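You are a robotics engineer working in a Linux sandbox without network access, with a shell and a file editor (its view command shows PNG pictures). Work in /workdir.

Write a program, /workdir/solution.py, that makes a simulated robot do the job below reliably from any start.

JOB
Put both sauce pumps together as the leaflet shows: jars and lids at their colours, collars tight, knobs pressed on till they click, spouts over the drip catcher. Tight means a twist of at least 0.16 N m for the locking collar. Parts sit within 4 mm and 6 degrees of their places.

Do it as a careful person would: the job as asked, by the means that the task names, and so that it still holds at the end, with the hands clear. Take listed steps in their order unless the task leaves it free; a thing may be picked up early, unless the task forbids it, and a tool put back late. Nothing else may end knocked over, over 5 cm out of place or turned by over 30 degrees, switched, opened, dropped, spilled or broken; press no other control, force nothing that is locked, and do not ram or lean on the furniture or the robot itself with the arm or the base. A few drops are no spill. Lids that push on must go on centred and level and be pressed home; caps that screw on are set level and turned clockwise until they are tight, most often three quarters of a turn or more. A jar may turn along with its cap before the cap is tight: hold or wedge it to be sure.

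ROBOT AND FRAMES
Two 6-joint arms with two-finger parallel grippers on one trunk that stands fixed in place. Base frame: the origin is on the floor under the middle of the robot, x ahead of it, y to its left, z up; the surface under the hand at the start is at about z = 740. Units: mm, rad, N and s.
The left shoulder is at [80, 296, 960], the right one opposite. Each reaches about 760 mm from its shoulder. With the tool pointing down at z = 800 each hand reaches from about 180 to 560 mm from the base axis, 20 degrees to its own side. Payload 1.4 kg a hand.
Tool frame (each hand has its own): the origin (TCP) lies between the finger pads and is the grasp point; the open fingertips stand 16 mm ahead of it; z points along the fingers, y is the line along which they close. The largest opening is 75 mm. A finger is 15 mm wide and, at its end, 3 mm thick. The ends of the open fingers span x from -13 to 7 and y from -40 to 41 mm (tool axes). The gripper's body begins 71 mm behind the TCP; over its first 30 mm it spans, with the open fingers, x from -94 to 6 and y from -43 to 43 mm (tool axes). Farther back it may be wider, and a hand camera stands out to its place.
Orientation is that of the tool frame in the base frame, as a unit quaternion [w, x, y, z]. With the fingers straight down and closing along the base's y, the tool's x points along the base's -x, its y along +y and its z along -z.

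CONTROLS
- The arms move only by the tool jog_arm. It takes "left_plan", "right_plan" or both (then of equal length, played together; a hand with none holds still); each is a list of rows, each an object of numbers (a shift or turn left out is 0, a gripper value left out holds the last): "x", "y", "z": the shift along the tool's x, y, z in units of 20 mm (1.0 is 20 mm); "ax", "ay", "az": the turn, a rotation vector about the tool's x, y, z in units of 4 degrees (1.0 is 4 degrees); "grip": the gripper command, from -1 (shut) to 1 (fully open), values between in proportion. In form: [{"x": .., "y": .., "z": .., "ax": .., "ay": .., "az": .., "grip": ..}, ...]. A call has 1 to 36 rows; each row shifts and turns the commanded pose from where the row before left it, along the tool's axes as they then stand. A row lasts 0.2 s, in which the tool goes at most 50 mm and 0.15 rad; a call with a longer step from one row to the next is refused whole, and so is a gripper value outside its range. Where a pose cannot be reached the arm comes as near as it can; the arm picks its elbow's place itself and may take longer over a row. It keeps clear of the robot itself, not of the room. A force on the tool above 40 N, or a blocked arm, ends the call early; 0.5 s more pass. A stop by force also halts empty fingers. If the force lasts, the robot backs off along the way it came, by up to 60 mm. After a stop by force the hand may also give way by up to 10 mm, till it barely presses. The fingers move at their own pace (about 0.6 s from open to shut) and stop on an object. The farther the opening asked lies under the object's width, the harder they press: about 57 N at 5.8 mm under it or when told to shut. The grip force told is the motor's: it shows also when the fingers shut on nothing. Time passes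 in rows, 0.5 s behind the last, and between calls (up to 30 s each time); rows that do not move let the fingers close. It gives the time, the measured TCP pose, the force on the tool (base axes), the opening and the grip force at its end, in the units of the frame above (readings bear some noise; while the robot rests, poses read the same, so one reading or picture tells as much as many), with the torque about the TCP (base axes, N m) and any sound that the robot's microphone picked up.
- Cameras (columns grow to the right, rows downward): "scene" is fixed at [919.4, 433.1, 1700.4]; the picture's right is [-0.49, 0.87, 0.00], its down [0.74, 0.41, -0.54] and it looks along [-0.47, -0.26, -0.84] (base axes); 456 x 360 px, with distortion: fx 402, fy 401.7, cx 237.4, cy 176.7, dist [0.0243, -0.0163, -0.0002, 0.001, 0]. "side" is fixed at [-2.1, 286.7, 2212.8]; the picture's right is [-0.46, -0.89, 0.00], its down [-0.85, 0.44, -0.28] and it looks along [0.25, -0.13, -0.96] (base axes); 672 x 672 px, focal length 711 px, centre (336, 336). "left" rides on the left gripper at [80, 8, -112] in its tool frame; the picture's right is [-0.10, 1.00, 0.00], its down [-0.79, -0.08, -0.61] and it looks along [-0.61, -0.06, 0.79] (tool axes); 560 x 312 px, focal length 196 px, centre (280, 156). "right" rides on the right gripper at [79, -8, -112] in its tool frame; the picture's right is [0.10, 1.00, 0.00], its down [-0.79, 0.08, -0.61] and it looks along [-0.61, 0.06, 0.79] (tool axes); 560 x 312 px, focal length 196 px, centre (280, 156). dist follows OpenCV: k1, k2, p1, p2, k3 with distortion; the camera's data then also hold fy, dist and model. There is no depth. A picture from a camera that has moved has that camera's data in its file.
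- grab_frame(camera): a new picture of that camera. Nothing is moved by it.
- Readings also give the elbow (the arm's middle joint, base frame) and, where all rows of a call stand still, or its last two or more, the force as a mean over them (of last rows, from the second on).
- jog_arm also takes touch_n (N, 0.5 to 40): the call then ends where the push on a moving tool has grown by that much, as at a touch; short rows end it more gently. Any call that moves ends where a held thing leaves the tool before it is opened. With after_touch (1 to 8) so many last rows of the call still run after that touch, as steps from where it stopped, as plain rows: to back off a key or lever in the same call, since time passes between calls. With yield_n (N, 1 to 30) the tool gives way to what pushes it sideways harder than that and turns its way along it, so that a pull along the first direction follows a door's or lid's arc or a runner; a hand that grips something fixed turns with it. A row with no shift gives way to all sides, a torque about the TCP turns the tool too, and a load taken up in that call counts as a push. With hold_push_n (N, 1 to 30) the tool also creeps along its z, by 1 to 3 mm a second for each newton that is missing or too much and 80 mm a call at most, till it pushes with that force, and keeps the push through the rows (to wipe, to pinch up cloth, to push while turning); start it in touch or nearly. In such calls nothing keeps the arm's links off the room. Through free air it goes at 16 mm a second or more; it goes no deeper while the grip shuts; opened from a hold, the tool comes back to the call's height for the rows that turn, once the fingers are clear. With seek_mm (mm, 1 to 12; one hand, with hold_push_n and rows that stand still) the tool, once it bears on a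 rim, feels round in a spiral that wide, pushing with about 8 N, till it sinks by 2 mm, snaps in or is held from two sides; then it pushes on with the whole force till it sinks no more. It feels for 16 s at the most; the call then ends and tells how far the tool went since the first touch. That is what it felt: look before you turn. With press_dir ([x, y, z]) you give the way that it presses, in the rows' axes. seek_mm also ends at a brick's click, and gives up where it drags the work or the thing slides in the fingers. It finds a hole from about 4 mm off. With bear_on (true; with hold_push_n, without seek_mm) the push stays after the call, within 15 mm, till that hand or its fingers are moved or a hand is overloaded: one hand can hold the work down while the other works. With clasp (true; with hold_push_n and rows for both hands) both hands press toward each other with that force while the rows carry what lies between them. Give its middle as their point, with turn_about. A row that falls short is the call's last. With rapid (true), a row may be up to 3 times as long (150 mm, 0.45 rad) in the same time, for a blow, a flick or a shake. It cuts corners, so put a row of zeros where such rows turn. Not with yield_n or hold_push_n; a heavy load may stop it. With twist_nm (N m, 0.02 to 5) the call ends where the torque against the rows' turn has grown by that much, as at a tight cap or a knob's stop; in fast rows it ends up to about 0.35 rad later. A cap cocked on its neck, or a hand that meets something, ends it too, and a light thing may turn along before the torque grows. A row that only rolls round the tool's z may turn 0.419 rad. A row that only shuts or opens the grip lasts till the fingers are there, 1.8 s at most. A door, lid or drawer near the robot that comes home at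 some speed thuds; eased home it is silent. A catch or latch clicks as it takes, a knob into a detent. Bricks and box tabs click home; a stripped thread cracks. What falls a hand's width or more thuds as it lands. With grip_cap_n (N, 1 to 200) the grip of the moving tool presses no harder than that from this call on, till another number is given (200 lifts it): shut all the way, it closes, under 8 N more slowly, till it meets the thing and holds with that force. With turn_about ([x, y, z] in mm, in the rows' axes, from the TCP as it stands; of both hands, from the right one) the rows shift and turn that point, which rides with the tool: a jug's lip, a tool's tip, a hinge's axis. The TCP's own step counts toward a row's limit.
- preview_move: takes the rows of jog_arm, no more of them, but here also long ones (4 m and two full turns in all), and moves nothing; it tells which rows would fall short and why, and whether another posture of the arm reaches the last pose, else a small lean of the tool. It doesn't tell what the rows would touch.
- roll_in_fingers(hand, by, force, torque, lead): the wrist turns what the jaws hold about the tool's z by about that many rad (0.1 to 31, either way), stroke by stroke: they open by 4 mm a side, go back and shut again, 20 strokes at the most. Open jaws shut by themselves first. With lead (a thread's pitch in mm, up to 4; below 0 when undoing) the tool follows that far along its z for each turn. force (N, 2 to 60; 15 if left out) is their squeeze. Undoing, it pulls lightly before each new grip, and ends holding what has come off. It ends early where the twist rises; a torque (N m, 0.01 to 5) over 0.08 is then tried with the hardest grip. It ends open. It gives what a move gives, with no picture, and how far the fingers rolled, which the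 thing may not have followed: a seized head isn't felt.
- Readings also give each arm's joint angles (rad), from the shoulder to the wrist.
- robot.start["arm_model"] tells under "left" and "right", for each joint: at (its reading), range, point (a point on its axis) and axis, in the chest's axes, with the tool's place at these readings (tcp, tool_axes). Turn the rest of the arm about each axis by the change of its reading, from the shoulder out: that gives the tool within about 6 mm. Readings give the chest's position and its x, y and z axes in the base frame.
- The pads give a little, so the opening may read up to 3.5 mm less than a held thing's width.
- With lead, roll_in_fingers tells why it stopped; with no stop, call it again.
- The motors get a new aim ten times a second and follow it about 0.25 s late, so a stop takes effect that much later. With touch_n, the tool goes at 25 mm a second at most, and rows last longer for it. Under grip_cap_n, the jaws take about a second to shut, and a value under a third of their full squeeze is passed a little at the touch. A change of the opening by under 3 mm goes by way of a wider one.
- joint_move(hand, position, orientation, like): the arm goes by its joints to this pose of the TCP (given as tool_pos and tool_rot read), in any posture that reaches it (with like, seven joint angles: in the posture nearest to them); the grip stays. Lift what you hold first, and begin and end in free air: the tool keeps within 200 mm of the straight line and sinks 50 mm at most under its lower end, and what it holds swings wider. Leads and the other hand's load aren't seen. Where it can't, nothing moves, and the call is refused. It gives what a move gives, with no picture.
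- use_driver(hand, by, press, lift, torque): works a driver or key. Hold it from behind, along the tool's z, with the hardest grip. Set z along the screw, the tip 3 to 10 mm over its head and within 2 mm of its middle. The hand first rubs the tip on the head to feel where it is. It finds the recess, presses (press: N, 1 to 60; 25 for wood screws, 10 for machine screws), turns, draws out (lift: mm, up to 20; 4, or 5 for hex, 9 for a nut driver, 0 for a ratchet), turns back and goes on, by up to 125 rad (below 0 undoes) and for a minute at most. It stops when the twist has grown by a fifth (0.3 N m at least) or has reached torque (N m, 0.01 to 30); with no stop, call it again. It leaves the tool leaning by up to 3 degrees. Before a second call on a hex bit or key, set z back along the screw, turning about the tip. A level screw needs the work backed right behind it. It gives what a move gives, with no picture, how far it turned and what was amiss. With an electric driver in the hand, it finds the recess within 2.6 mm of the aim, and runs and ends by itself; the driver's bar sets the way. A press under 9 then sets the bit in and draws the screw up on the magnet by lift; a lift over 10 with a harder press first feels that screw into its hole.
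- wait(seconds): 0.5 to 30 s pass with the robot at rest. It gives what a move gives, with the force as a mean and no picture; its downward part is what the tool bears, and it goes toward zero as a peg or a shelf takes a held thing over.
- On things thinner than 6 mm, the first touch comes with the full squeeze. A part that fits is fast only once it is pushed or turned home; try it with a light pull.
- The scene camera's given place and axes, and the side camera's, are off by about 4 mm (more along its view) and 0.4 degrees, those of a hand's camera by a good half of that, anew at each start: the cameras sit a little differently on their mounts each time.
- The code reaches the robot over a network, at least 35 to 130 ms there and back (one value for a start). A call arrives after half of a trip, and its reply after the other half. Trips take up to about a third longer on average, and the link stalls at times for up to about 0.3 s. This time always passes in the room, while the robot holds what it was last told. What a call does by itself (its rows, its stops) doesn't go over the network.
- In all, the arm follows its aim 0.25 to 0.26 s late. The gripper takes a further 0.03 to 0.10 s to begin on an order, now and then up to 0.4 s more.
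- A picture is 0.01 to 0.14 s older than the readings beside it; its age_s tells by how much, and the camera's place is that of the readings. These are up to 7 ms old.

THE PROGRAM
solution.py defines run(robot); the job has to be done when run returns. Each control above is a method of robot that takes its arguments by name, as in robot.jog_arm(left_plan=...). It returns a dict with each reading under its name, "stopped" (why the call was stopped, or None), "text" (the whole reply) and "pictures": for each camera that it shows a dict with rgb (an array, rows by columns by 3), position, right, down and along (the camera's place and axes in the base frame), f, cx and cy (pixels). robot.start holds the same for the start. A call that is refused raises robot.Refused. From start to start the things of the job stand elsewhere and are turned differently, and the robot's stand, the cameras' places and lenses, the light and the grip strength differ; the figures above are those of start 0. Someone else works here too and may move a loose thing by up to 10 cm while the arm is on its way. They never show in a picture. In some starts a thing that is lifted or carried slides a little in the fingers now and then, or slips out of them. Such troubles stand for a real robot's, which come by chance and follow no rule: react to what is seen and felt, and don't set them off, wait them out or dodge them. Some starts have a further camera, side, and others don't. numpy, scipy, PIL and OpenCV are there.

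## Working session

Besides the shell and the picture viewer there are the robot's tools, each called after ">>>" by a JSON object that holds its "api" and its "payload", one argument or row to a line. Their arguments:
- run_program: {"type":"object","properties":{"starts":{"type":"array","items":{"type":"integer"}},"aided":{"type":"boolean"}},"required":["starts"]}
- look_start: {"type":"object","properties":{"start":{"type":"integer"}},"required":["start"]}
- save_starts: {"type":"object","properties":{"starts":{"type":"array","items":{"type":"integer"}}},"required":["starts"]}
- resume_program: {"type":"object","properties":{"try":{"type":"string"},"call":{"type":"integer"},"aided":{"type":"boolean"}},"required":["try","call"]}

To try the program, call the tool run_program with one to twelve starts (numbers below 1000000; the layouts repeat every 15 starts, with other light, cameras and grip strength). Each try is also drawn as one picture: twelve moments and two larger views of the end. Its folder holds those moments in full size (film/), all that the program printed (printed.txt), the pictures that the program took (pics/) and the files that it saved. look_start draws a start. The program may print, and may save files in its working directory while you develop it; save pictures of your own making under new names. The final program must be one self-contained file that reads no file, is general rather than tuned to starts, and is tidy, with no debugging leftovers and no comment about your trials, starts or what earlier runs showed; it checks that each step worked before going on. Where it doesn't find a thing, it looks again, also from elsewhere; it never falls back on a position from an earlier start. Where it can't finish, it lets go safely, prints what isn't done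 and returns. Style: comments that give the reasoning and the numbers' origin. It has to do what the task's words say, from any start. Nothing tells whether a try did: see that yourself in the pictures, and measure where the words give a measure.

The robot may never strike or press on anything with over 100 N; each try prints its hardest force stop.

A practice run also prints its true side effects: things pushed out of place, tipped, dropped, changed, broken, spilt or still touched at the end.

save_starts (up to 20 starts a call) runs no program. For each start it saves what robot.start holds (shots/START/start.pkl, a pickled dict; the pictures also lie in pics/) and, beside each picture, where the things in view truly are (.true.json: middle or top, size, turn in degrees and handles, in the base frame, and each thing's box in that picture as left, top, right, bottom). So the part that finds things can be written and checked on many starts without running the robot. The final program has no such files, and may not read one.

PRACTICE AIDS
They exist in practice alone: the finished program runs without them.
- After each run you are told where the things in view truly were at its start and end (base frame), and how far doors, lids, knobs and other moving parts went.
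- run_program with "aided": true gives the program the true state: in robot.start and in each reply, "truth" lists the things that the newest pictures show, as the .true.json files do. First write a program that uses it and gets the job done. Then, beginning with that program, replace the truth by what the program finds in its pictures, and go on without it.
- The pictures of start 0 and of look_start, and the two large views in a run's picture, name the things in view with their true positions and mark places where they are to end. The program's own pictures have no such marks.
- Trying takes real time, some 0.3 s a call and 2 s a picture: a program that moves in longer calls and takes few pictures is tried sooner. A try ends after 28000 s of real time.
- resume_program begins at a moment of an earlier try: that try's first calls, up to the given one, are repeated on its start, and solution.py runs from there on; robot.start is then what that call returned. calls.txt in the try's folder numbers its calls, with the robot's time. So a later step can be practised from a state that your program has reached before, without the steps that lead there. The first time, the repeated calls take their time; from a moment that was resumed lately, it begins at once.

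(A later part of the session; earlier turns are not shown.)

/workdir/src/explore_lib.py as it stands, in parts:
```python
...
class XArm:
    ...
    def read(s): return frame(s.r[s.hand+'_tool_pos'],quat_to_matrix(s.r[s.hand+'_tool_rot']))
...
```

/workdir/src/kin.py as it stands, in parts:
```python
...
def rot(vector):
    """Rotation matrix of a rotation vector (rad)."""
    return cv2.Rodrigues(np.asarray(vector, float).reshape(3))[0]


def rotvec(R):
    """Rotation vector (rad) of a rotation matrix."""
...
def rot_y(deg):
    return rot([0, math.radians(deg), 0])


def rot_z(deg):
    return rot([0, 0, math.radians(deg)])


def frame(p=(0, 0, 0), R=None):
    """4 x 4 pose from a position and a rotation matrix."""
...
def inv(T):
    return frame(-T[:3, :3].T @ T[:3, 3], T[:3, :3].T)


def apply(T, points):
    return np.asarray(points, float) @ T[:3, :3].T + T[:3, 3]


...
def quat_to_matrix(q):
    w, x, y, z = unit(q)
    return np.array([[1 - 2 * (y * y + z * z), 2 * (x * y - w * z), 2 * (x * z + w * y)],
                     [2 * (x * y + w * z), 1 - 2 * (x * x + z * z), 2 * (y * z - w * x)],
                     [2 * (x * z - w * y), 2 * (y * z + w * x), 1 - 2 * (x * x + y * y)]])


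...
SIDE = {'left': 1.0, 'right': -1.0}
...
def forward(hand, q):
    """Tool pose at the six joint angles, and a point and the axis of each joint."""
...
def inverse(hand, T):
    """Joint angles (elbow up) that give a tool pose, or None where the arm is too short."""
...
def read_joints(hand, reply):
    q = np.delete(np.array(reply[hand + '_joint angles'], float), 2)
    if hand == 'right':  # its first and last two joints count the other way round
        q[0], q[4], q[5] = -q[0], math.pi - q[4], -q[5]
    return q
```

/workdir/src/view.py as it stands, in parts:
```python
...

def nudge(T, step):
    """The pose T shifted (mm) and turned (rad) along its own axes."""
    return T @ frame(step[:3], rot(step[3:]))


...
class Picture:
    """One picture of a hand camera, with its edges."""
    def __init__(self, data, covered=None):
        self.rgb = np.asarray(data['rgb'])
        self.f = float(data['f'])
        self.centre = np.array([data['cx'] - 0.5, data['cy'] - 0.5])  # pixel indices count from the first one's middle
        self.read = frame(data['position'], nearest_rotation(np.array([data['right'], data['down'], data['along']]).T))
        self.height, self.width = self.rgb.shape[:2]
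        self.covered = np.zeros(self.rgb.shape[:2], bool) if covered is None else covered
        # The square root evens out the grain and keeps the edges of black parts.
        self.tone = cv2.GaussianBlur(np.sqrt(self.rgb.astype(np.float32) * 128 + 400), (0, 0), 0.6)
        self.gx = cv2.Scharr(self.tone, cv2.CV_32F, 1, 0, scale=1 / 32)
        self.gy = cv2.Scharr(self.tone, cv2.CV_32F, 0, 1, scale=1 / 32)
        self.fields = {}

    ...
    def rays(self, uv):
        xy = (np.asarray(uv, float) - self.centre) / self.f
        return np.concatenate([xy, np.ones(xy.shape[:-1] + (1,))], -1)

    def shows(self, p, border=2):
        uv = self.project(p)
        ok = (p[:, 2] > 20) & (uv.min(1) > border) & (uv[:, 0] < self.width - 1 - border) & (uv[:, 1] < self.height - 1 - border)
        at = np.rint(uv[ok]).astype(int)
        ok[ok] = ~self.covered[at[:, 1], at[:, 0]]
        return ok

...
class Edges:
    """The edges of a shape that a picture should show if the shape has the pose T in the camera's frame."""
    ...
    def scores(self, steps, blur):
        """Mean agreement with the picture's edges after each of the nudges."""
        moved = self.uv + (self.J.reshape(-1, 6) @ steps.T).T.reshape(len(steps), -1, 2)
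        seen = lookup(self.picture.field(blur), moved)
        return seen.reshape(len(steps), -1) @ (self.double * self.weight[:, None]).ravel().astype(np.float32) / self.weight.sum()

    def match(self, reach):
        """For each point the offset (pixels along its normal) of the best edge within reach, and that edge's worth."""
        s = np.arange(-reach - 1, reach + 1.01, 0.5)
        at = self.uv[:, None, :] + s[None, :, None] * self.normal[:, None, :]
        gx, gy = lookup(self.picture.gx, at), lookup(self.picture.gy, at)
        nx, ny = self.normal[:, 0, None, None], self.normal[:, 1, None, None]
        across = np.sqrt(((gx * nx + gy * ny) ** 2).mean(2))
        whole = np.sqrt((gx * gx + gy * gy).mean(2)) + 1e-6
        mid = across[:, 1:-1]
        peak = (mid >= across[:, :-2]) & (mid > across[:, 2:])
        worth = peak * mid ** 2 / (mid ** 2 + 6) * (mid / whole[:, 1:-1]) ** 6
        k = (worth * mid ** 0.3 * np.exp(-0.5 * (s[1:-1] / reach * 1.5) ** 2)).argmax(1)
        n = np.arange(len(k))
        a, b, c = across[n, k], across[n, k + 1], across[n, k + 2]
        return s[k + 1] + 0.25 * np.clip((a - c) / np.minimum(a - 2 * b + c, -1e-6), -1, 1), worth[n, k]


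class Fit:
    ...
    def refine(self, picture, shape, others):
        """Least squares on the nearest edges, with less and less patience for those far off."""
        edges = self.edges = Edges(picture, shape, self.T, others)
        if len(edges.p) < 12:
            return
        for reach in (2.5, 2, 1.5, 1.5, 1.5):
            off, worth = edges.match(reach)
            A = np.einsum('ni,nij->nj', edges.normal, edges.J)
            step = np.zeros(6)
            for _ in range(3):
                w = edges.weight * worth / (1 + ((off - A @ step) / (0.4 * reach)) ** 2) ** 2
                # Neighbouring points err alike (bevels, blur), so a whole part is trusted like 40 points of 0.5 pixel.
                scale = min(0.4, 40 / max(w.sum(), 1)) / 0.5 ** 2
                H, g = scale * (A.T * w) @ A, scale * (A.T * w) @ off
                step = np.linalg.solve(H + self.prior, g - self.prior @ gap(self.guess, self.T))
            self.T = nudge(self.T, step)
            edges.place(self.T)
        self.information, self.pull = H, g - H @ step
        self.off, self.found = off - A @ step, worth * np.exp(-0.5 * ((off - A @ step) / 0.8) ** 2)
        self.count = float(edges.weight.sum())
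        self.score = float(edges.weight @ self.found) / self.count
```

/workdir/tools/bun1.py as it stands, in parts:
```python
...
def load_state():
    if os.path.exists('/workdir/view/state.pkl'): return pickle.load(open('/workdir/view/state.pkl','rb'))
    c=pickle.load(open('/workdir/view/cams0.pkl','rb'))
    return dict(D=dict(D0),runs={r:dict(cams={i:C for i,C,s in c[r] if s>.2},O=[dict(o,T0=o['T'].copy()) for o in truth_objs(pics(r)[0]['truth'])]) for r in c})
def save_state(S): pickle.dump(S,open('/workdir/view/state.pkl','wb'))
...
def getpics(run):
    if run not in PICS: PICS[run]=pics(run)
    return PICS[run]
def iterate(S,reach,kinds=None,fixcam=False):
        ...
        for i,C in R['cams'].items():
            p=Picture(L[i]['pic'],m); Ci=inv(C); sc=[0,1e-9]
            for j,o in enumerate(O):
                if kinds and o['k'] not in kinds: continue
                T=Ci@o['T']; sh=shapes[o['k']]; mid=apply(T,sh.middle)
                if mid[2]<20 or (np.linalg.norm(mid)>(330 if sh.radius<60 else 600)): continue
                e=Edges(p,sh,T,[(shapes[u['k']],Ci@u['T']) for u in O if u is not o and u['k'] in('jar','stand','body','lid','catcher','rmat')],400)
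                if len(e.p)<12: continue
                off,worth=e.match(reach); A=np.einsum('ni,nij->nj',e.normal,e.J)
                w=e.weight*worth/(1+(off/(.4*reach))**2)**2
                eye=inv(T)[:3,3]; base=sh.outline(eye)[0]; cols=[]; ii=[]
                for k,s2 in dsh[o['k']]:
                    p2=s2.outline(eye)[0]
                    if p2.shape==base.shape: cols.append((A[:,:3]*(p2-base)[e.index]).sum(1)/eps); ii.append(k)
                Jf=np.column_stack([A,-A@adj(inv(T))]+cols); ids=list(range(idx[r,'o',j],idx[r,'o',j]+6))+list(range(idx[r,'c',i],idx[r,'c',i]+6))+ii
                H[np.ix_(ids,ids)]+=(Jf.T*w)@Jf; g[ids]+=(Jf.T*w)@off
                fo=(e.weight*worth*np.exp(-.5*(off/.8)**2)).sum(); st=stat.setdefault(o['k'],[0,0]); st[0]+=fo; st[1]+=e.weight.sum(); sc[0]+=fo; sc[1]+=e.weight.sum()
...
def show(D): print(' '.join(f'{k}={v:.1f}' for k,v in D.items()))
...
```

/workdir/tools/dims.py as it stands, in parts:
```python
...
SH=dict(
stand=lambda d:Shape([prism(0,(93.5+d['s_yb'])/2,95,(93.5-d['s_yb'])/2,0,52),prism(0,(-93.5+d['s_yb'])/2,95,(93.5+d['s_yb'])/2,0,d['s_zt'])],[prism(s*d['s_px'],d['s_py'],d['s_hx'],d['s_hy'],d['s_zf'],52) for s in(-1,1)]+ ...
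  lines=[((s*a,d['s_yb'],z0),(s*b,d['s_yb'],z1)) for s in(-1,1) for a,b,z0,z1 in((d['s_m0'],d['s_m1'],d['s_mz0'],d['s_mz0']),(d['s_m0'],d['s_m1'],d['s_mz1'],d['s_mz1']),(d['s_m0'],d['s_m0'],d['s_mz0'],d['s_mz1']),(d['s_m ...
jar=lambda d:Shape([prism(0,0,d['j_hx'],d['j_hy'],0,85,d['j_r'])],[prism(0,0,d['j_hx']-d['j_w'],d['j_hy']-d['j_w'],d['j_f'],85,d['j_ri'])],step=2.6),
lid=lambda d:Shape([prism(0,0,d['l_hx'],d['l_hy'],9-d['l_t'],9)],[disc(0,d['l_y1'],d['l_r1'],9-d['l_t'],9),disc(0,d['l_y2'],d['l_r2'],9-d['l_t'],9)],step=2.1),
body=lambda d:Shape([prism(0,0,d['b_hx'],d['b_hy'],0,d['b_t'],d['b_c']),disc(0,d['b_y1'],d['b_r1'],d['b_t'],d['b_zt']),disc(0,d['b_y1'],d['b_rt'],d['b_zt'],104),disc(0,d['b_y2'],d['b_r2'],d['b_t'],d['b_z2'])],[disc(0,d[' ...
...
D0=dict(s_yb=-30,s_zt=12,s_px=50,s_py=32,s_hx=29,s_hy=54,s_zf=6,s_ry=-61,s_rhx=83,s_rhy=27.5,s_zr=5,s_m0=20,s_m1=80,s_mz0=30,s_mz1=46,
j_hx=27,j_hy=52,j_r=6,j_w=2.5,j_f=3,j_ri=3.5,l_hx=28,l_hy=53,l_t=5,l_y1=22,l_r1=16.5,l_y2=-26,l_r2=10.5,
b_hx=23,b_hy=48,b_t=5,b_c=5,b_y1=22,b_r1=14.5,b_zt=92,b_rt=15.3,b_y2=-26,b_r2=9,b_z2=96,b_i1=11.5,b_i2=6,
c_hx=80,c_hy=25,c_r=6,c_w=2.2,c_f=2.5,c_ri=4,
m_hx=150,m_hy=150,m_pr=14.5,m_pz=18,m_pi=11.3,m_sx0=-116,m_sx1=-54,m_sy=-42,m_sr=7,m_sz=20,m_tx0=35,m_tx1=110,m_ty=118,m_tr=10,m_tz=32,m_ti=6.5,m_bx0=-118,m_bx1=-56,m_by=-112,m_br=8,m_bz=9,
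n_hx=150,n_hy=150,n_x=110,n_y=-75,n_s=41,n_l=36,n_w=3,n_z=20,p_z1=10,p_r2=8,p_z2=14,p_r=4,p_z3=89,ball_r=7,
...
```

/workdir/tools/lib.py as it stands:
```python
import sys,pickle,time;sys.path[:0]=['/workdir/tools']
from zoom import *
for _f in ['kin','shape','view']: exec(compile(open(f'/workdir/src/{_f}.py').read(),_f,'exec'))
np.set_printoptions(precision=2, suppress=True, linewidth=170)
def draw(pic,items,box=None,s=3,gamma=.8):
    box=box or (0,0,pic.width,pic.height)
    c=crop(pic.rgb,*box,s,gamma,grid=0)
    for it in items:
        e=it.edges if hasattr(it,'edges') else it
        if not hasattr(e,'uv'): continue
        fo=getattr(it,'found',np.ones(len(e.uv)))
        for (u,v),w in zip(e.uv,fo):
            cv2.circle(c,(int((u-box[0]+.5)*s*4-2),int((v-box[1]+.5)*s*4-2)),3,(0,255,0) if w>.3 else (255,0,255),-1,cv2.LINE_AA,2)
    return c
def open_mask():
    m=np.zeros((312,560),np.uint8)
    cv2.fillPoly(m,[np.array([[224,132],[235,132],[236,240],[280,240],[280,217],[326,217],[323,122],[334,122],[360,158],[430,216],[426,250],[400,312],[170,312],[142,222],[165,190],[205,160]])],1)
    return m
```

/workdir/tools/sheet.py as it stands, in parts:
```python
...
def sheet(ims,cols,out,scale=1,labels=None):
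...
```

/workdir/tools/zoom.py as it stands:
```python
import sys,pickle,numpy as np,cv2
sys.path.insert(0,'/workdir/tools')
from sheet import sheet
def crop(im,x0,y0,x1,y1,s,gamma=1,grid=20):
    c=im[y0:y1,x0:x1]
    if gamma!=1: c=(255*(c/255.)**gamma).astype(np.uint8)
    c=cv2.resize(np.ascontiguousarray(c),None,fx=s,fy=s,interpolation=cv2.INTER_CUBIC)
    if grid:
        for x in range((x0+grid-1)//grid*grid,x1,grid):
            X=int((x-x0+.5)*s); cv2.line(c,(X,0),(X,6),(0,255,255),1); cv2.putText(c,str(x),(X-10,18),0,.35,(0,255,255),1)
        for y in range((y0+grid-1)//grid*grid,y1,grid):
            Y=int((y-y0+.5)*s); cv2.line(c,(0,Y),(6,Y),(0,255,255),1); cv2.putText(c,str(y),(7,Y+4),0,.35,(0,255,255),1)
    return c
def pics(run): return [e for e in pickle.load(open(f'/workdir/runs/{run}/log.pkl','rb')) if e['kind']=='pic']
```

```bash
cd /workdir; python3 - <<'EOF'
s=open('src/view.py').read()
s=s.replace('''        # The square root evens out the grain and keeps the edges of black parts.
        self.tone = cv2.GaussianBlur(np.sqrt(self.rgb.astype(np.float32) * 128 + 400), (0, 0), 0.6)
        self.gx = cv2.Scharr(self.tone, cv2.CV_32F, 1, 0, scale=1 / 32)
        self.gy = cv2.Scharr(self.tone, cv2.CV_32F, 0, 1, scale=1 / 32)
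''','''        # Edges are placed on the light's own scale, where blur is even-handed, and then scaled by the brightness
        # round about, so that the edges of black parts count as well.
        level = self.rgb.astype(np.float32) / 128 + 0.03
        tone = cv2.GaussianBlur(level ** GAMMA, (0, 0), 0.6)
        gain = 64 / GAMMA * cv2.GaussianBlur(tone, (0, 0), 4) ** (0.5 / GAMMA - 1)
        self.gx = cv2.Scharr(tone, cv2.CV_32F, 1, 0, scale=1 / 32) * gain
        self.gy = cv2.Scharr(tone, cv2.CV_32F, 0, 1, scale=1 / 32) * gain
''').replace("def nudge(","GAMMA = 1.0\n\n\ndef nudge(")
s=s.replace('''    def match(self, reach):
        """For each point the offset (pixels along its normal) of the best edge within reach, and that edge's worth."""
''','''    def territory(self):
        """How far each point may look to either side before an edge belongs to a parallel neighbour."""
        n, uv = self.normal.astype(np.float32), self.uv.astype(np.float32)
        t = n[:, ::-1] * np.float32([1, -1])
        across, along = n @ uv.T - (n * uv).sum(1)[:, None], t @ uv.T - (t * uv).sum(1)[:, None]
        near = (np.abs(along) < np.minimum(3 * np.abs(across), 4)) & (np.abs(n @ n.T) > 0.9) & (np.abs(across) > 0.8)
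        return (np.where(near & (across < 0), across / 2, -99).max(1), np.where(near & (across > 0), across / 2, 99).min(1))

    def match(self, reach, territory=None):
        """For each point the offset (pixels along its normal) of the best edge within reach, and that edge's worth."""
''')
s=s.replace('''        worth = peak *''','''        if territory is not None:
            peak &= (s[1:-1] > territory[0][:, None] - 0.25) & (s[1:-1] < territory[1][:, None] + 0.25)
        worth = peak *''')
s=s.replace('''        for reach in (2.5, 2, 1.5, 1.5, 1.5):
            off, worth = edges.match(reach)''','''        territory = edges.territory()
        for reach in (2.5, 2, 1.5, 1.5, 1.5):
            off, worth = edges.match(reach, territory if reach < 2.5 else None)''')
open('src/view.py','w').write(s)
EOF
cd tools; sed -i 's/off,worth=e.match(reach);/off,worth=e.match(reach,e.territory());/' bun1.py
cat > bun2.py <<'EOF'
import lib,sys
lib.GAMMA=float(sys.argv[1])
from bun1 import *
S=load_state(); D=S['D']
for k in D:
    if k.startswith(('j_','c_','p_','ball')) or k in('l_t','m_pr','m_pi','m_bz','n_z'): D[k]=D0[k]
D['p_z1']=14;D['p_z2']=17
for r in [2,2,2,1.5,1.5]: iterate(S,r)
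show(D); pickle.dump(S,open(f'/workdir/view/state_{sys.argv[1]}.pkl','wb'))
EOF
export OMP_NUM_THREADS=1; python3 bun2.py 1.0 > /tmp/a & python3 bun2.py 2.0 > /tmp/b; wait; tail -2 /tmp/a /tmp/b 2>/dev/null || (tail -n2 /tmp/a; tail -n2 /tmp/b)
```

```text
1.5 {'stand': 0.62, 'jar': 0.59, 'lid': 0.75, 'body': 0.64, 'plunger': 0.64, 'rmat': 0.5, 'lmat': 0.59, 'ball': 0.4, 'catcher': 0.57}
s_yb=-30.4 s_zt=12.8 s_px=50.3 s_py=31.3 s_hx=28.4 s_hy=53.3 s_zf=9.5 s_ry=-61.0 s_rhx=82.5 s_rhy=27.3 s_zr=6.9 s_m0=20.5 s_m1=80.1 s_mz0=32.5 s_mz1=47.6 j_hx=26.6 j_hy=51.6 j_r=6.8 j_w=2.4 j_f=0.1 j_ri=5.4 l_hx=28.0 l_hy=53.0 l_t=8.2 l_y1=20.1 l_r1=15.6 l_y2=-27.9 l_r2=10.0 b_hx=23.0 b_hy=47.9 b_t=7.2 b_c=8.0 b_y1=19.9 b_r1=14.8 b_zt=90.6 b_rt=14.7 b_y2=-28.1 b_r2=9.5 b_z2=92.2 b_i1=10.4 b_i2=5.5 c_hx=79.2 c_hy=24.3 c_r=7.5 c_w=0.8 c_f=1.1 c_ri=4.6 m_hx=150.6 m_hy=150.0 m_pr=13.9 m_pz=19.2 m_pi=11.3 m_sx0=-117.0 m_sx1=-56.5 m_sy=-40.4 m_sr=6.8 m_sz=19.3 m_tx0=43.7 m_tx1=114.5 m_ty=115.4 m_tr=9.9 m_tz=34.3 m_ti=5.9 m_bx0=-116.9 m_bx1=-56.2 m_by=-110.8 m_br=8.9 m_bz=7.8 n_hx=148.4 n_hy=149.2 n_x=104.3 n_y=-74.5 n_s=42.4 n_l=36.1 n_w=3.7 n_z=18.5 p_z1=15.6 p_r2=10.3 p_z2=16.6 p_r=4.8 p_z3=88.6 ball_r=6.7 sp_rs=5.5 sp_f0=24.0 sp_f1=28.0 sp_rf=9.0 sp_r=5.5 sp_L=65.5 sp_zn=44.0 sp_top=62.5 sp_top2=62.5 sp_R1=13.0 sp_R2=8.0 co_r=20.0 co_h=18.0 co_i=5.5 k_rs=9.0 k_z0=14.0 k_r=16.0 k_z1=23.0
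1.5 {'stand': 0.61, 'jar': 0.6, 'lid': 0.72, 'body': 0.63, 'plunger': 0.63, 'rmat': 0.5, 'lmat': 0.58, 'ball': 0.38, 'catcher': 0.52}
s_yb=-30.4 s_zt=12.8 s_px=50.2 s_py=31.3 s_hx=28.5 s_hy=53.3 s_zf=9.6 s_ry=-61.0 s_rhx=82.5 s_rhy=27.3 s_zr=7.0 s_m0=20.4 s_m1=80.3 s_mz0=32.3 s_mz1=48.1 j_hx=26.6 j_hy=51.6 j_r=6.4 j_w=2.4 j_f=-0.2 j_ri=5.6 l_hx=28.0 l_hy=53.0 l_t=8.3 l_y1=20.1 l_r1=15.7 l_y2=-27.9 l_r2=10.1 b_hx=23.0 b_hy=47.9 b_t=7.3 b_c=8.0 b_y1=19.9 b_r1=14.8 b_zt=90.6 b_rt=14.7 b_y2=-28.1 b_r2=9.5 b_z2=92.3 b_i1=10.5 b_i2=5.7 c_hx=79.4 c_hy=24.4 c_r=7.5 c_w=1.1 c_f=0.5 c_ri=3.4 m_hx=150.7 m_hy=150.0 m_pr=13.8 m_pz=19.2 m_pi=11.3 m_sx0=-116.8 m_sx1=-56.4 m_sy=-40.4 m_sr=6.8 m_sz=19.6 m_tx0=43.7 m_tx1=114.5 m_ty=115.6 m_tr=9.9 m_tz=34.2 m_ti=6.1 m_bx0=-116.7 m_bx1=-55.9 m_by=-110.8 m_br=8.9 m_bz=7.9 n_hx=148.4 n_hy=149.2 n_x=104.3 n_y=-74.5 n_s=42.4 n_l=36.1 n_w=3.7 n_z=18.7 p_z1=15.6 p_r2=10.3 p_z2=16.7 p_r=4.9 p_z3=88.5 ball_r=6.7 sp_rs=5.5 sp_f0=24.0 sp_f1=28.0 sp_rf=9.0 sp_r=5.5 sp_L=65.5 sp_zn=44.0 sp_top=62.5 sp_top2=62.5 sp_R1=13.0 sp_R2=8.0 co_r=20.0 co_h=18.0 co_i=5.5 k_rs=9.0 k_z0=14.0 k_r=16.0 k_z1=23.0
```

```bash
cd /workdir/tools; cp ../view/state_1.0.pkl ../view/state.pkl; sed -i 's/^GAMMA = 1.0/GAMMA = 1.5/' ../src/view.py; cat > bun3.py <<'EOF'
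from bun1 import *
S=load_state(); D=S['D']; shapes={k:f(D) for k,f in SH.items()}
def multi_score(run,sh,T,blur,steps):
    R=S['runs'][run]; tot=0;n=0
    for i,C in R['cams'].items():
        U=inv(C)@T; mid=apply(U,sh.middle)
        if np.linalg.norm(mid)>330: continue
        p=P[i]
        if not p.shows(mid[None])[0]: continue
        e=Edges(p,sh,U,most=100)
        if len(e.p)>10: tot=tot+e.scores(steps,blur); n+=1
    return tot/max(n,1)+np.zeros(len(steps)),n
for run,R in S['runs'].items():
    L=getpics(run); P={i:Picture(L[i]['pic'],m) for i in R['cams'] if L[i]['hand']=='right'}
    cams=R['cams']; R['cams']={i:C for i,C in cams.items() if i in P}
    R['O']=[o for o in R['O'] if o['k'] not in('spout','collar','knob')]
    sh=shapes['spout']; rng=np.random.default_rng(0)
    for t in L[0]['truth']:
        if t['name']=='pump spout' and t['tilt']==95:
            best=(0,)
            for yaw in range(0,360,10):
                for side in(-1,1):
                    T=frame(t['centre'],rot_z(yaw)@rot_y(90*side))@frame(-sh.middle)
                    st=rng.standard_normal((200,6))*[1.5,2,2,.05,.04,.04]
                    sc,n=multi_score(run,sh,T,1.4,st)
                    if sc.max()>best[0]: best=(sc.max(),nudge(T,st[sc.argmax()]),n,yaw,side)
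            print(run,'spout',t['yaw'],best[0],best[2:])
            if best[0]>.2 and best[2]>=3: R['O'].append(dict(k='spout',T=best[1],T0=best[1].copy(),s=[3,3,3,.2,.2,.2]))
    # dark blobs
    votes=[]
    for i,C in R['cams'].items():
        p=P[i]; dark=((p.rgb.max(2)<85)&~m&(p.rgb.max(2).astype(int)-p.rgb.min(2)<22)).astype(np.uint8); dark=cv2.morphologyEx(dark,cv2.MORPH_OPEN,np.ones((7,7)))
        n,lab,st,cen=cv2.connectedComponentsWithStats(dark)
        for k in range(1,n):
            r=C[:3,:3]@p.rays(cen[k]); X=C[:3,3]+r*(760-C[2,3])/r[2]; z=apply(inv(C),X)[2]; a=st[k,4]*(z/196)**2
            if r[2]<0 and 600<a<2600 and z<330: votes.append(X)
    votes=np.array(votes)
    while len(votes):
        d=np.linalg.norm(votes[:,None]-votes,axis=2)<12; k=d.sum(1).argmax()
        if d[k].sum()<3: break
        X=votes[d[k]].mean(0); votes=votes[np.linalg.norm(votes-X,axis=1)>25]; best=(0,)
        for kind in('collar','knob'):
            for z in(740,748):
                T=frame([X[0],X[1],z]); st=rng.standard_normal((600,6))*[4,4,.7,0,0,0]; sc,n=multi_score(run,shapes[kind],T,1.4,st)
                if sc.max()>best[0]: best=(sc.max(),nudge(T,st[sc.argmax()]),kind,n)
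        print(run,X,best[0],best[2:],best[1][:3,3])
        if best[0]>.25:
            T0=best[1].copy(); T0[2,3]=740 if T0[2,3]<744 else 748
            R['O'].append(dict(k=best[2],T=best[1],T0=T0,s=[3,3,.5,.02,.02,.001]))
    R['cams']=cams
for r in [3,2.5,2,2,1.5,1.5]: iterate(S,r,kinds=['spout','collar','knob'],fixcam=True)
save_state(S); show({k:v for k,v in D.items() if k.startswith(('sp_','co_','k_'))})
shapes={k:f(D) for k,f in SH.items()}
def ov(run,i,box,s):
    R=S['runs'][run]; p=Picture(getpics(run)[i]['pic'],m); Ci=inv(R['cams'][i])
    return draw(p,[Edges(p,shapes[o['k']],Ci@o['T'],[(shapes[u['k']],Ci@u['T']) for u in R['O'] if u is not o],250) for o in R['O']],box,s)
sheet([ov('003_start0',23,(160,0,420,150),3.6),ov('003_start0',25,(160,0,420,150),3.6),ov('003_start0',10,(100,30,380,190),3.3),ov('003_start0',7,(280,10,560,180),3.3)],2,'/workdir/view/a.png')
EOF
export OMP_NUM_THREADS=1; time python3 bun3.py
```

```text
003_start0 spout -76.0 0.16584695054471307 (5, 20, -1)
003_start0 spout 105.0 0.26842437780034856 (4, 290, 1)
003_start0 [ 441.76 -341.83  760.  ] 0.5062670828008293 ('collar', 5) [ 446.01 -348.9   746.54]
003_start0 [ 413.36 -143.34  760.  ] 0.5291105093427809 ('knob', 6) [ 409.12 -144.82  748.09]
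003_start0 [ 393.86 -228.64  760.  ] 0.552645927378173 ('knob', 4) [ 391.12 -225.82  748.46]
004_start6 spout -55.0 0.2728134496115562 (2, 130, 1)
004_start6 [ 405.06 -174.99  760.  ] 0.6095599663783754 ('knob', 22) [ 402.89 -173.97  746.39]
004_start6 [ 359.03 -250.5   760.  ] 0.5544698406654444 ('knob', 15) [ 357.68 -249.36  746.92]
004_start6 [ 289.2  -160.55  760.  ] 0.630451726027612 ('collar', 15) [ 288.88 -156.57  748.67]
004_start6 [ 300.27 -339.77  760.  ] 0.45673193177100635 ('collar', 4) [ 304.07 -347.31  740.19]
004_start7 spout -115.0 0 ()
004_start7 [ 327.42 -259.24  760.  ] 0.5978379350926091 ('collar', 23) [ 327.35 -258.07  748.99]
004_start7 [ 405.83 -280.57  760.  ] 0.6356282442122889 ('knob', 15) [ 403.54 -279.89  747.75]
004_start7 [ 289.72 -329.29  760.  ] 0.6094329577323532 ('collar', 10) [ 289.02 -333.2   748.75]
004_start7 [ 377.85 -374.37  760.  ] 0.5680497350701904 ('knob', 4) [ 375.17 -371.71  747.8 ]
004_start10 spout -72.0 0.20718849891052865 (20, 110, 1)
004_start10 spout -7.0 0.24304481111334852 (1, 170, 1)
004_start10 [ 421.17 -254.05  760.  ] 0.6236895039594053 ('knob', 22) [ 419.44 -253.56  746.85]
004_start10 [ 349.86 -350.69  760.  ] 0.6337123002729051 ('collar', 7) [ 346.83 -353.84  748.19]
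004_start10 [ 273.99 -241.96  760.  ] 0.5620624513146261 ('collar', 3) [ 266.75 -241.19  740.79]
004_start10 [ 422.05 -360.77  760.  ] 0.5133275035140272 ('knob', 6) [ 418.85 -360.97  746.56]
004_start10 [ 490.55 -279.66  760.  ] 0.3671469629253331 ('knob', 20) [ 484.45 -272.76  739.95]
3 {'knob': 0.43, 'collar': 0.54, 'spout': 0.21}
2.5 {'knob': 0.5, 'collar': 0.59, 'spout': 0.27}
2 {'knob': 0.52, 'collar': 0.6, 'spout': 0.31}
2 {'knob': 0.53, 'collar': 0.59, 'spout': 0.34}
1.5 {'knob': 0.53, 'collar': 0.6, 'spout': 0.36}
1.5 {'knob': 0.53, 'collar': 0.6, 'spout': 0.37}
sp_rs=4.3 sp_f0=24.2 sp_f1=28.1 sp_rf=8.3 sp_r=4.0 sp_L=63.7 sp_zn=43.1 sp_top=62.1 sp_top2=61.3 sp_R1=13.3 sp_R2=6.0 co_r=19.5 co_h=19.6 co_i=5.6 k_rs=8.5 k_z0=14.3 k_r=15.3 k_z1=22.5
real	0m56.422s
user	0m55.837s
sys	0m0.600s
```

View /workdir/view/a.png

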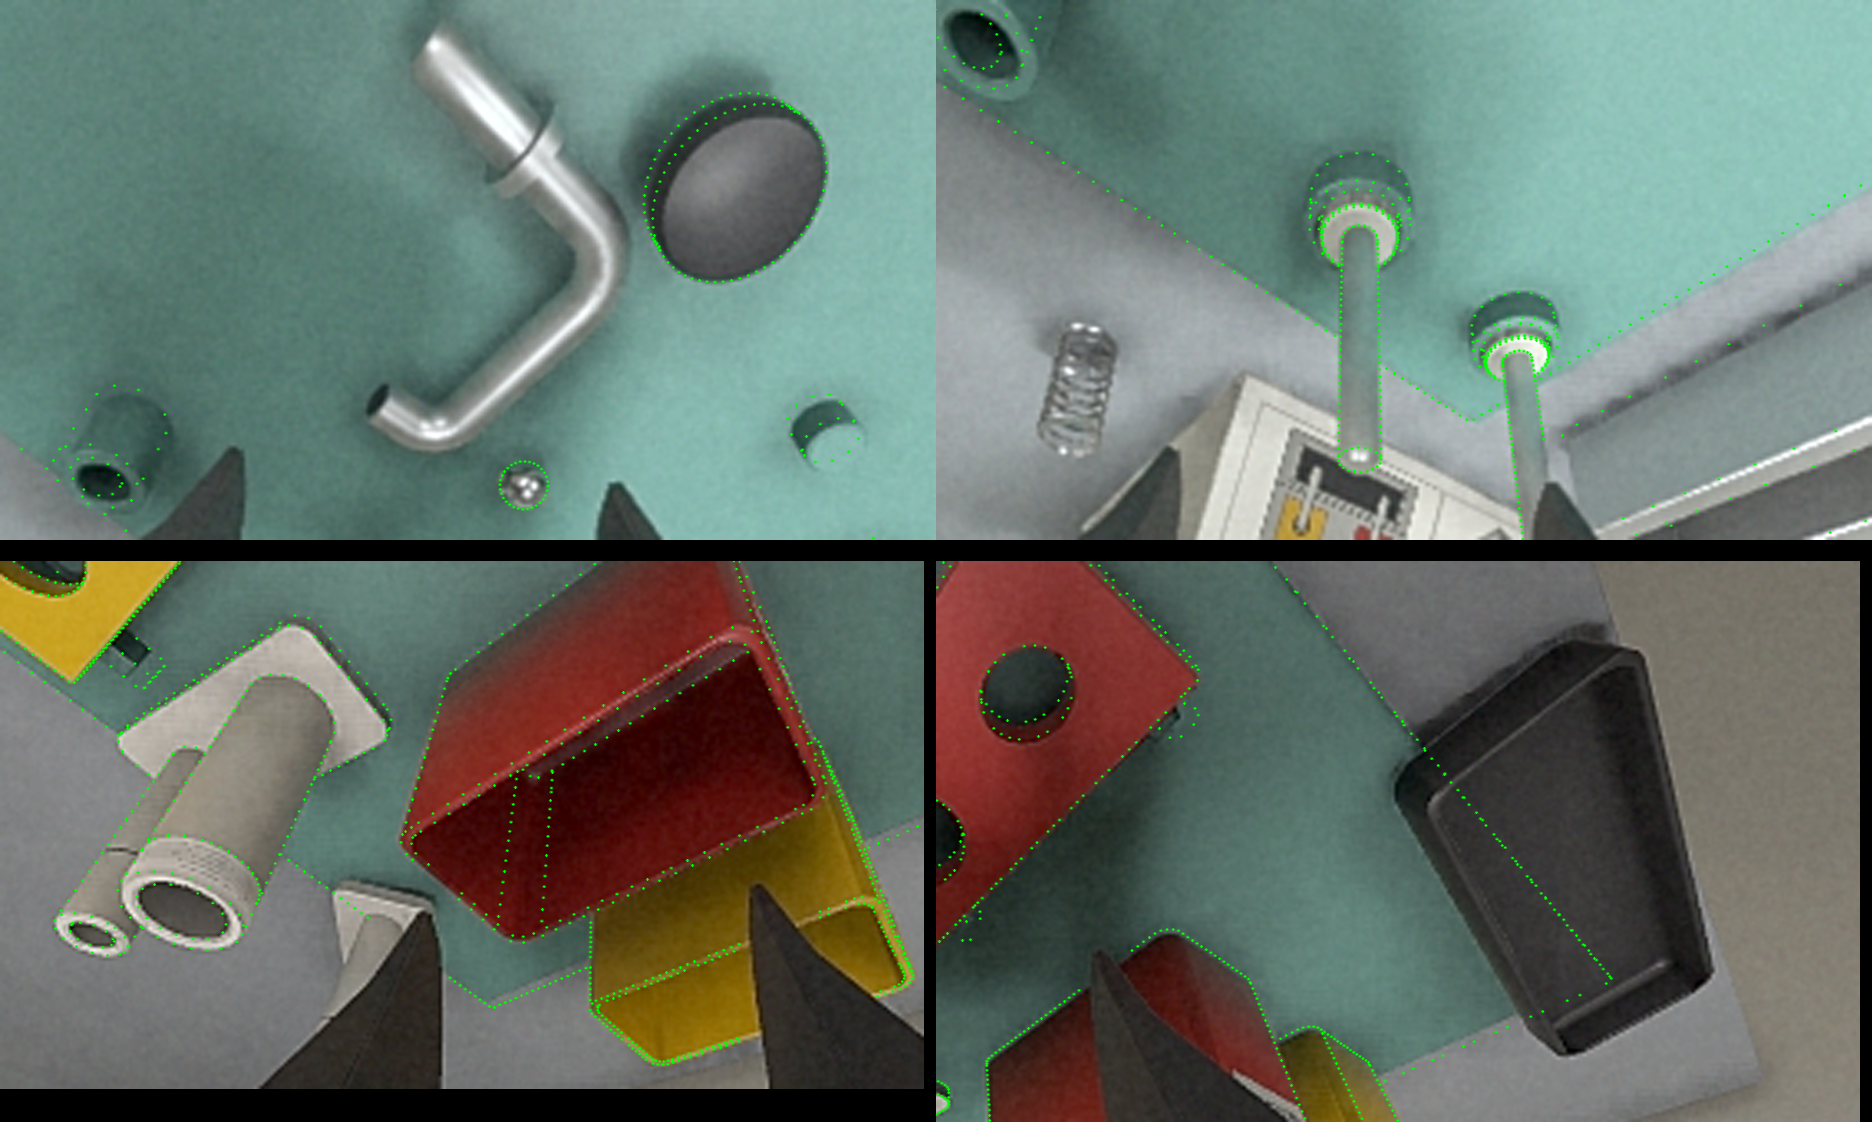

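```bash
cd /workdir/tools; cat > err.py <<'EOF'
from bun1 import *
from scipy.optimize import least_squares
S=load_state()
def gravity(h,q):
    T,P,A=forward(h,q)
    ms=[((P[1]+P[2])/2,1.2,1),((P[2]+P[3])/2,1.0,2),(P[4],.8,3),(apply(T,[-40,0,-100]),.9,5)]
    return np.array([sum(A[j]@np.cross(c-P[j],[0,0,-9.8e-3*m]) for c,m,last in ms if j<=last) for j in range(6)])
data={}
for run,R in S['runs'].items():
    log=pickle.load(open(f'/workdir/runs/{run}/log.pkl','rb')); k=-1; last={}; d={h:np.zeros(6) for h in SIDE}
    for e in log:
        h=e['hand']; Tm=frame(e['r'][h+'_tool_pos'],quat_to_matrix(e['r'][h+'_tool_rot'])); q=read_joints(h,e['r'])
        if e['kind']!='pic': continue
        k+=1
        if k in R['cams'] and R['score'][k]>.45:
            qc=inverse(h,e['cmd']); p=Picture(e['pic'])
            data.setdefault((run,h),[]).append(dict(q=q,lag=qc-q,read=p.read,true=R['cams'][k],tau=gravity(h,q),tag=e['tag'],Tm=Tm))
pickle.dump(data,open('/workdir/view/errdata.pkl','wb'))
def resid(h,ds,x,mode):
    out=[]
    for d in ds:
        dq=x[:6].copy()
        if mode>=1: dq=dq+x[12:18]*d['tau']
        if mode>=2: dq=dq+x[18:24]*np.tanh(d['lag']/.003)
        if mode>=3: dq=dq+x[30:36]*np.tanh(d['tau']/.03)
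        if mode>=4: dq=dq+x[36:42]*np.sin(d['q'])+x[42:48]*np.cos(d['q'])
        X=inv(d['Tm'])@d['read']
        C=forward(h,d['q']+dq)[0]@inv(forward(h,d['q'])[0])@d['Tm']@nudge(X,x[6:12])
        C=frame(x[24:27],rot(x[27:30]))@C
        g=np.concatenate([d['true'][:3,3]-C[:3,3],rotvec(d['true'][:3,:3]@C[:3,:3].T)]); out.append(g)
    return np.array(out)
pri=np.array([.04]*6+[2.5]*3+[.005]*3+[.02]*6+[.02]*6+[3]*3+[.004]*3+[.02]*6+[.02]*12)
for (run,h),ds in data.items():
    if len(ds)<20: continue
    r=resid(h,ds,np.zeros(48),0); print(run,h,len(ds),'raw',np.sqrt((r**2).mean(0))*[1,1,1,57,57,57])
    for mode in range(5):
        s=least_squares(lambda x:np.concatenate([(resid(h,ds,x,mode)/[1.5,1.5,1.5,.005,.005,.005]).ravel(),x/pri]),np.zeros(48),x_scale=pri,max_nfev=4)
        print('  ',mode,resid(h,ds,s.x,mode).std(0)*[1,1,1,57,57,57])
        if mode==2: print('     off',s.x[:6]*57,'cam',s.x[6:12]*[1,1,1,57,57,57],'\n     flex',s.x[12:18]*57,'lash',s.x[18:24]*57,'base',s.x[24:30]*[1,1,1,57,57,57])
EOF
export OMP_NUM_THREADS=1; time python3 err.py
```

```text
004_start7 right 22 raw [1.8  4.37 7.13 0.71 1.14 1.21]
   0 [1.27 2.93 1.8  0.48 0.36 0.27]
   1 [1.28 2.94 1.77 0.48 0.32 0.27]
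   2 [1.22 2.9  1.78 0.46 0.32 0.25]
     off [ 0.04  1.07 -0.81  1.34  0.27 -1.24] cam [-2.13  0.74 -4.53  0.01 -0.3  -0.13] 
     flex [-0.    0.   -0.05  0.53 -1.24  0.03] lash [-0.05  0.08  0.08  0.   -0.12 -0.16] base [ 3.88 -3.34  0.98  0.01 -0.26  0.1 ]
   3 [1.23 2.9  1.76 0.45 0.32 0.24]
   4 [1.19 2.9  1.59 0.41 0.29 0.21]
real	0m4.876s
user	0m4.599s
sys	0m0.179s
```

```bash
cd /workdir/tools; cat > bun4.py <<'EOF'
from bun1 import *
S=load_state(); D=S['D']
D.update(m_tx0=38,m_ty=119,m_tz=32,m_tx1=110,n_x=109,n_l=35,n_z=20,m_bz=9,j_f=3,c_w=2.2,c_f=2.2)
for R in S['runs'].values(): R['O']=[o for o in R['O'] if o['k']!='spout' and not(o['k']=='knob' and o['T'][2,3]<743)]
for r in [3,3,2,2,1.5]: iterate(S,r)
save_state(S); show(D)
EOF
export OMP_NUM_THREADS=1; python3 bun4.py | tail -n2;  python3 err.py
```

```text
1.5 {'stand': 0.62, 'jar': 0.63, 'lid': 0.74, 'body': 0.64, 'plunger': 0.68, 'rmat': 0.46, 'lmat': 0.42, 'ball': 0.43, 'knob': 0.7, 'collar': 0.7, 'catcher': 0.52}
s_yb=-30.4 s_zt=12.8 s_px=50.3 s_py=31.3 s_hx=28.4 s_hy=53.3 s_zf=9.6 s_ry=-61.0 s_rhx=82.5 s_rhy=27.3 s_zr=7.0 s_m0=20.4 s_m1=80.1 s_mz0=32.5 s_mz1=47.9 j_hx=26.4 j_hy=51.5 j_r=6.2 j_w=2.3 j_f=-0.4 j_ri=5.7 l_hx=28.0 l_hy=53.0 l_t=8.3 l_y1=20.1 l_r1=15.6 l_y2=-27.9 l_r2=10.1 b_hx=23.0 b_hy=47.9 b_t=7.3 b_c=8.0 b_y1=19.8 b_r1=14.8 b_zt=90.6 b_rt=14.7 b_y2=-28.1 b_r2=9.5 b_z2=92.2 b_i1=10.4 b_i2=5.6 c_hx=79.0 c_hy=24.3 c_r=6.9 c_w=2.0 c_f=1.9 c_ri=7.2 m_hx=151.8 m_hy=150.1 m_pr=14.0 m_pz=19.4 m_pi=10.7 m_sx0=-118.1 m_sx1=-57.8 m_sy=-40.6 m_sr=6.8 m_sz=19.6 m_tx0=40.5 m_tx1=112.2 m_ty=116.6 m_tr=8.9 m_tz=33.5 m_ti=5.7 m_bx0=-117.1 m_bx1=-57.0 m_by=-110.7 m_br=8.5 m_bz=9.0 n_hx=147.0 n_hy=149.3 n_x=106.2 n_y=-73.9 n_s=42.6 n_l=36.0 n_w=4.1 n_z=18.2 p_z1=15.9 p_r2=10.4 p_z2=16.2 p_r=4.8 p_z3=88.7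 ball_r=6.7 sp_rs=4.3 sp_f0=24.2 sp_f1=28.1 sp_rf=8.3 sp_r=4.0 sp_L=63.7 sp_zn=43.1 sp_top=62.1 sp_top2=61.3 sp_R1=13.3 sp_R2=6.0 co_r=19.7 co_h=18.6 co_i=5.7 k_rs=9.0 k_z0=13.5 k_r=15.1 k_z1=22.3
004_start6 left 55 raw [2.83 6.37 2.05 1.1  0.84 1.51]
   0 [1.2  1.   0.8  0.17 0.22 0.22]
   1 [1.2  0.95 0.69 0.16 0.2  0.22]
   2 [1.19 0.71 0.64 0.15 0.2  0.12]
     off [-0.45 -0.11 -0.42  0.31 -1.37 -1.55] cam [-0.13  1.23  1.68 -0.24  0.18  0.18] 
     flex [-0.    0.06  0.17  0.49  0.11  0.09] lash [-0.2  -0.07 -0.02 -0.07 -0.04 -0.02] base [10.32  1.83  0.77 -0.14 -0.53 -0.3 ]
   3 [1.17 0.72 0.63 0.14 0.2  0.11]
   4 [1.17 0.68 0.5  0.15 0.19 0.11]
004_start6 right 29 raw [5.73 7.52 5.8  2.53 3.13 1.76]
   0 [1.16 1.18 1.07 0.34 0.21 0.21]
   1 [1.04 1.26 1.1  0.21 0.17 0.21]
   2 [0.97 1.05 1.1  0.2  0.17 0.1 ]
     off [ 0.24 -0.51  0.4   3.12 -0.47 -1.87] cam [ 2.22  0.75 -3.19  0.08  0.08  0.02] 
     flex [0.   0.05 0.02 1.   0.24 0.06] lash [-0.23 -0.04  0.05  0.08 -0.11  0.03] base [10.81 -5.79  0.68 -0.18  0.15  0.29]
   3 [0.95 1.05 1.09 0.2  0.16 0.1 ]
   4 [0.93 0.98 0.98 0.17 0.16 0.11]
004_start7 left 54 raw [4.8  3.61 2.84 1.44 0.86 0.72]
   0 [1.12 0.88 0.9  0.26 0.21 0.17]
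   1 [1.14 0.85 0.81 0.23 0.15 0.18]
   2 [1.13 0.64 0.75 0.22 0.15 0.09]
     off [-0.52  0.08 -1.63  0.81  0.61  0.5 ] cam [ 1.77  2.92 -0.94 -0.23  0.03 -0.05] 
     flex [-0.    0.05  0.41  0.65 -0.95  0.06] lash [-0.17 -0.06 -0.04 -0.02 -0.04 -0.03] base [13.6  -1.59  0.71 -0.13 -0.56 -0.42]
   3 [1.11 0.64 0.74 0.21 0.15 0.09]
   4 [1.08 0.62 0.7  0.21 0.16 0.08]
004_start7 right 29 raw [2.91 3.41 5.76 0.67 1.05 1.19]
   0 [1.51 1.41 1.14 0.26 0.21 0.21]
   1 [1.44 1.44 1.17 0.24 0.2  0.22]
   2 [1.29 1.35 1.2  0.23 0.2  0.2 ]
     off [ 0.32  0.54 -2.22  1.21  0.2  -0.93] cam [-2.89  1.   -5.44 -0.02 -0.13  0.02] 
     flex [-0.    0.06  0.27  0.19 -0.68  0.13] lash [-0.13  0.04  0.1  -0.01 -0.08  0.02] base [ 5.37 -2.29 -0.24 -0.04 -0.31  0.15]
   3 [1.27 1.39 1.21 0.22 0.2  0.19]
   4 [1.16 1.28 1.03 0.22 0.19 0.18]
004_start10 left 53 raw [2.25 1.8  1.09 0.64 0.57 1.25]
   0 [0.83 0.95 0.57 0.15 0.11 0.16]
   1 [0.84 0.95 0.52 0.11 0.11 0.16]
   2 [0.74 0.57 0.48 0.1  0.11 0.1 ]
     off [-0.15 -0.02 -1.02 -0.65 -0.63 -1.23] cam [-0.84  0.18 -0.87 -0.12 -0.08 -0.01] 
     flex [-0.    0.01  0.22  0.05  0.66 -0.01] lash [-0.16 -0.03 -0.02 -0.01 -0.1  -0.03] base [ 2.01 -0.1  -0.39 -0.02 -0.29 -0.06]
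   3 [0.72 0.57 0.46 0.1  0.11 0.1 ]
   4 [0.72 0.58 0.42 0.09 0.11 0.09]
004_start10 right 31 raw [2.45 4.09 4.76 1.   1.65 0.52]
   0 [1.22 1.33 1.13 0.31 0.26 0.18]
   1 [1.21 1.31 1.13 0.22 0.23 0.18]
   2 [1.34 0.91 1.04 0.21 0.22 0.12]
     off [ 0.33 -0.05 -1.24  1.8   0.1  -0.43] cam [ 0.61 -2.05 -2.62 -0.07 -0.02 -0.01] 
     flex [-0.    0.06  0.17  0.78  0.43  0.05] lash [-0.16 -0.03  0.01 -0.08 -0.08  0.06] base [ 9.13 -4.17  0.76 -0.19 -0.35  0.25]
   3 [1.36 0.9  1.04 0.21 0.21 0.12]
   4 [1.24 0.8  1.09 0.21 0.21 0.11]
```

```bash
cd /workdir/tools; cat > lag.py <<'EOF'
from lib import *
data=pickle.load(open('/workdir/view/errdata.pkl','rb'))
for (run,h),ds in data.items():
    if len(ds)<20: continue
    lag=np.array([d['lag'] for d in ds])*1000; tau=np.array([d['tau'] for d in ds])
    print(run,h,' | '.join('%d %d %d %d'%tuple(np.percentile(lag[:,j],[5,30,70,95])) for j in range(6)))
ds=data['004_start7','left']
for d,d0 in zip(ds[33:],ds[32:]): print(d['tag'],((d['q']-d0['q'])*1000).round(),(d['lag']*1000).round(),d['tau'].round(1))
L=pics('004_start6')
ims=[crop(e['pic']['rgb'],130,0,430,200,2,.6,0) for e in L if e['tag']=='other']
ims+=[crop(e['pic']['rgb'],130,112,430,312,2,.5) for e in L if e['tag']=='grip' and e['hand']=='right'][1:5]
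print([e['r']['right_grip_width'] for e in L if e['tag']=='grip' and e['hand']=='right'])
sheet(ims,3,'/workdir/view/a.png')
ims=[]
for s in range(15):
    d=pickle.load(open(f'/workdir/shots/{s}/start.pkl','rb')); tr=json.load(open(f'/workdir/shots/{s}/pics/000_side.true.json'))['things'] if 0 else None
EOF
python3 lag.py
```

```text
004_start6 left -8 -4 4 7 | -18 -13 7 12 | -10 -5 8 13 | -11 -7 2 9 | -8 -3 4 10 | -6 -3 4 9
004_start6 right -5 -2 3 6 | -14 -6 13 16 | -16 0 7 13 | -11 -5 2 14 | -11 -6 5 11 | -7 -1 5 11
004_start7 left -5 -2 3 6 | -18 -11 8 13 | -20 -9 3 9 | -7 -1 8 15 | -9 -5 1 8 | -7 -3 7 11
004_start7 right -5 -3 4 51 | -12 -6 18 109 | -19 -7 7 233 | -337 -7 2 11 | -8 -6 5 22 | -44 -10 6 9
004_start10 left -6 -2 4 6 | -19 -13 0 19 | -24 -6 5 14 | -11 -3 4 15 | -12 0 3 8 | -9 -5 2 7
004_start10 right -5 -2 3 7 | -14 2 13 22 | -13 -7 4 13 | -9 -4 7 11 | -8 -3 7 11 | -9 -3 5 11
small [-12. -12.  15.  -5.  -1. -13.] [-3. -7. -2.  2. -7. -3.] [ 0.   8.8  5.5  0.2 -0.   0. ]
small [-14. -10.  16.  -7.  -2. -14.] [-3. -9. -2.  3. -7. -3.] [ 0.   8.7  5.5  0.2 -0.   0. ]
small [6. 0. 0. 0. 0. 4.] [  5.   3. -18.   9.  -5.   7.] [ 0.   8.7  5.5  0.2 -0.   0. ]
small [ 14.   1. -14.   0.   0.  12.] [  4.  14. -22.  15.  -3.   8.] [ 0.   8.8  5.5  0.3 -0.   0. ]
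small [ 12.   7. -14.   3.   0.  12.] [  5.  19. -25.  19.  -1.  10.] [ 0.   8.9  5.5  0.3 -0.  -0. ]
small [-6.  0.  0. -1.  0. -3.] [-2.  7. -8. 13. -3. -1.] [ 0.   8.9  5.5  0.3 -0.  -0. ]
small [-10.  20. -24.   8.   0. -11.] [ -3.  12. -20.  15.  -5.  -1.] [ 0.   9.   5.5  0.3 -0.   0. ]
small [-10.  26. -41.  11.   0.  -8.] [ -3.  11. -16.  15.  -7.  -3.] [ 0.   9.2  5.6  0.3 -0.  -0. ]
small [ 5. -2. 18.  0.  0.  1.] [  2. -12.   3.   4.  -5.   6.] [ 0.   9.2  5.5  0.2 -0.   0. ]
small [  7. -21.  31.  -2.   0.   9.] [  6. -16.   8.  -4.  -3.   8.] [ 0.   9.   5.5  0.2 -0.   0. ]
small [  3.   2.  32. -37.   0.   2.] [ 3. -8.  3. -3. -3.  6.] [ 0.   9.   5.4  0.2 -0.   0. ]
small [  0.   0.  24. -38.   0.   0.] [ 3.  3.  4. -2. -3.  6.] [ 0.   9.   5.4  0.2 -0.   0. ]
small [ 0.  0. -3. 21.  0.  0.] [  3.  -8. -18.  14.  -3.   6.] [ 0.   8.9  5.4  0.2 -0.   0. ]
small [ -1.  -5. -26.  37.   0.   0.] [  4. -13. -19.  13.  -3.   6.] [ 0.   8.9  5.4  0.2 -0.   0. ]
small [  6.   0. -13.   3.   0. -54.] [  5.  -7. -14.  14.  -2.  -3.] [ 0.   9.   5.5  0.2 -0.   0. ]
small [  7.   0.  -7.   2.   0. -63.] [  5.  -2. -15.  14.  -1.  -2.] [ 0.   9.   5.5  0.2 -0.   0. ]
small [-3.  0. -3.  3.  0. 49.] [ 1. -7. -4.  9. -2. 11.] [ 0.   9.   5.5  0.2 -0.   0. ]
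small [-2. -2.  5. -1.  0. 63.] [ -4. -11.  -1.   6.  -3.  11.] [ 0.   9.   5.5  0.2 -0.   0. ]
small [-7. -4.  7.  0. -2. 64.] [ -3. -14.   2.   3.  -2.  11.] [ 0.   8.9  5.5  0.2 -0.  -0. ]
small [  4.   0.   0.   0.   2. -49.] [-1. -7. -8.  6. -3. -4.] [ 0.   8.9  5.5  0.2 -0.   0. ]
grip [ 0. -1.  2.  0.  0. -1.] [ -1.  -6. -10.   6.  -3.  -3.] [ 0.   8.9  5.5  0.2 -0.   0. ]
[60.0, 44.8, 30.0, 14.8, 0.0, 74.9]
```

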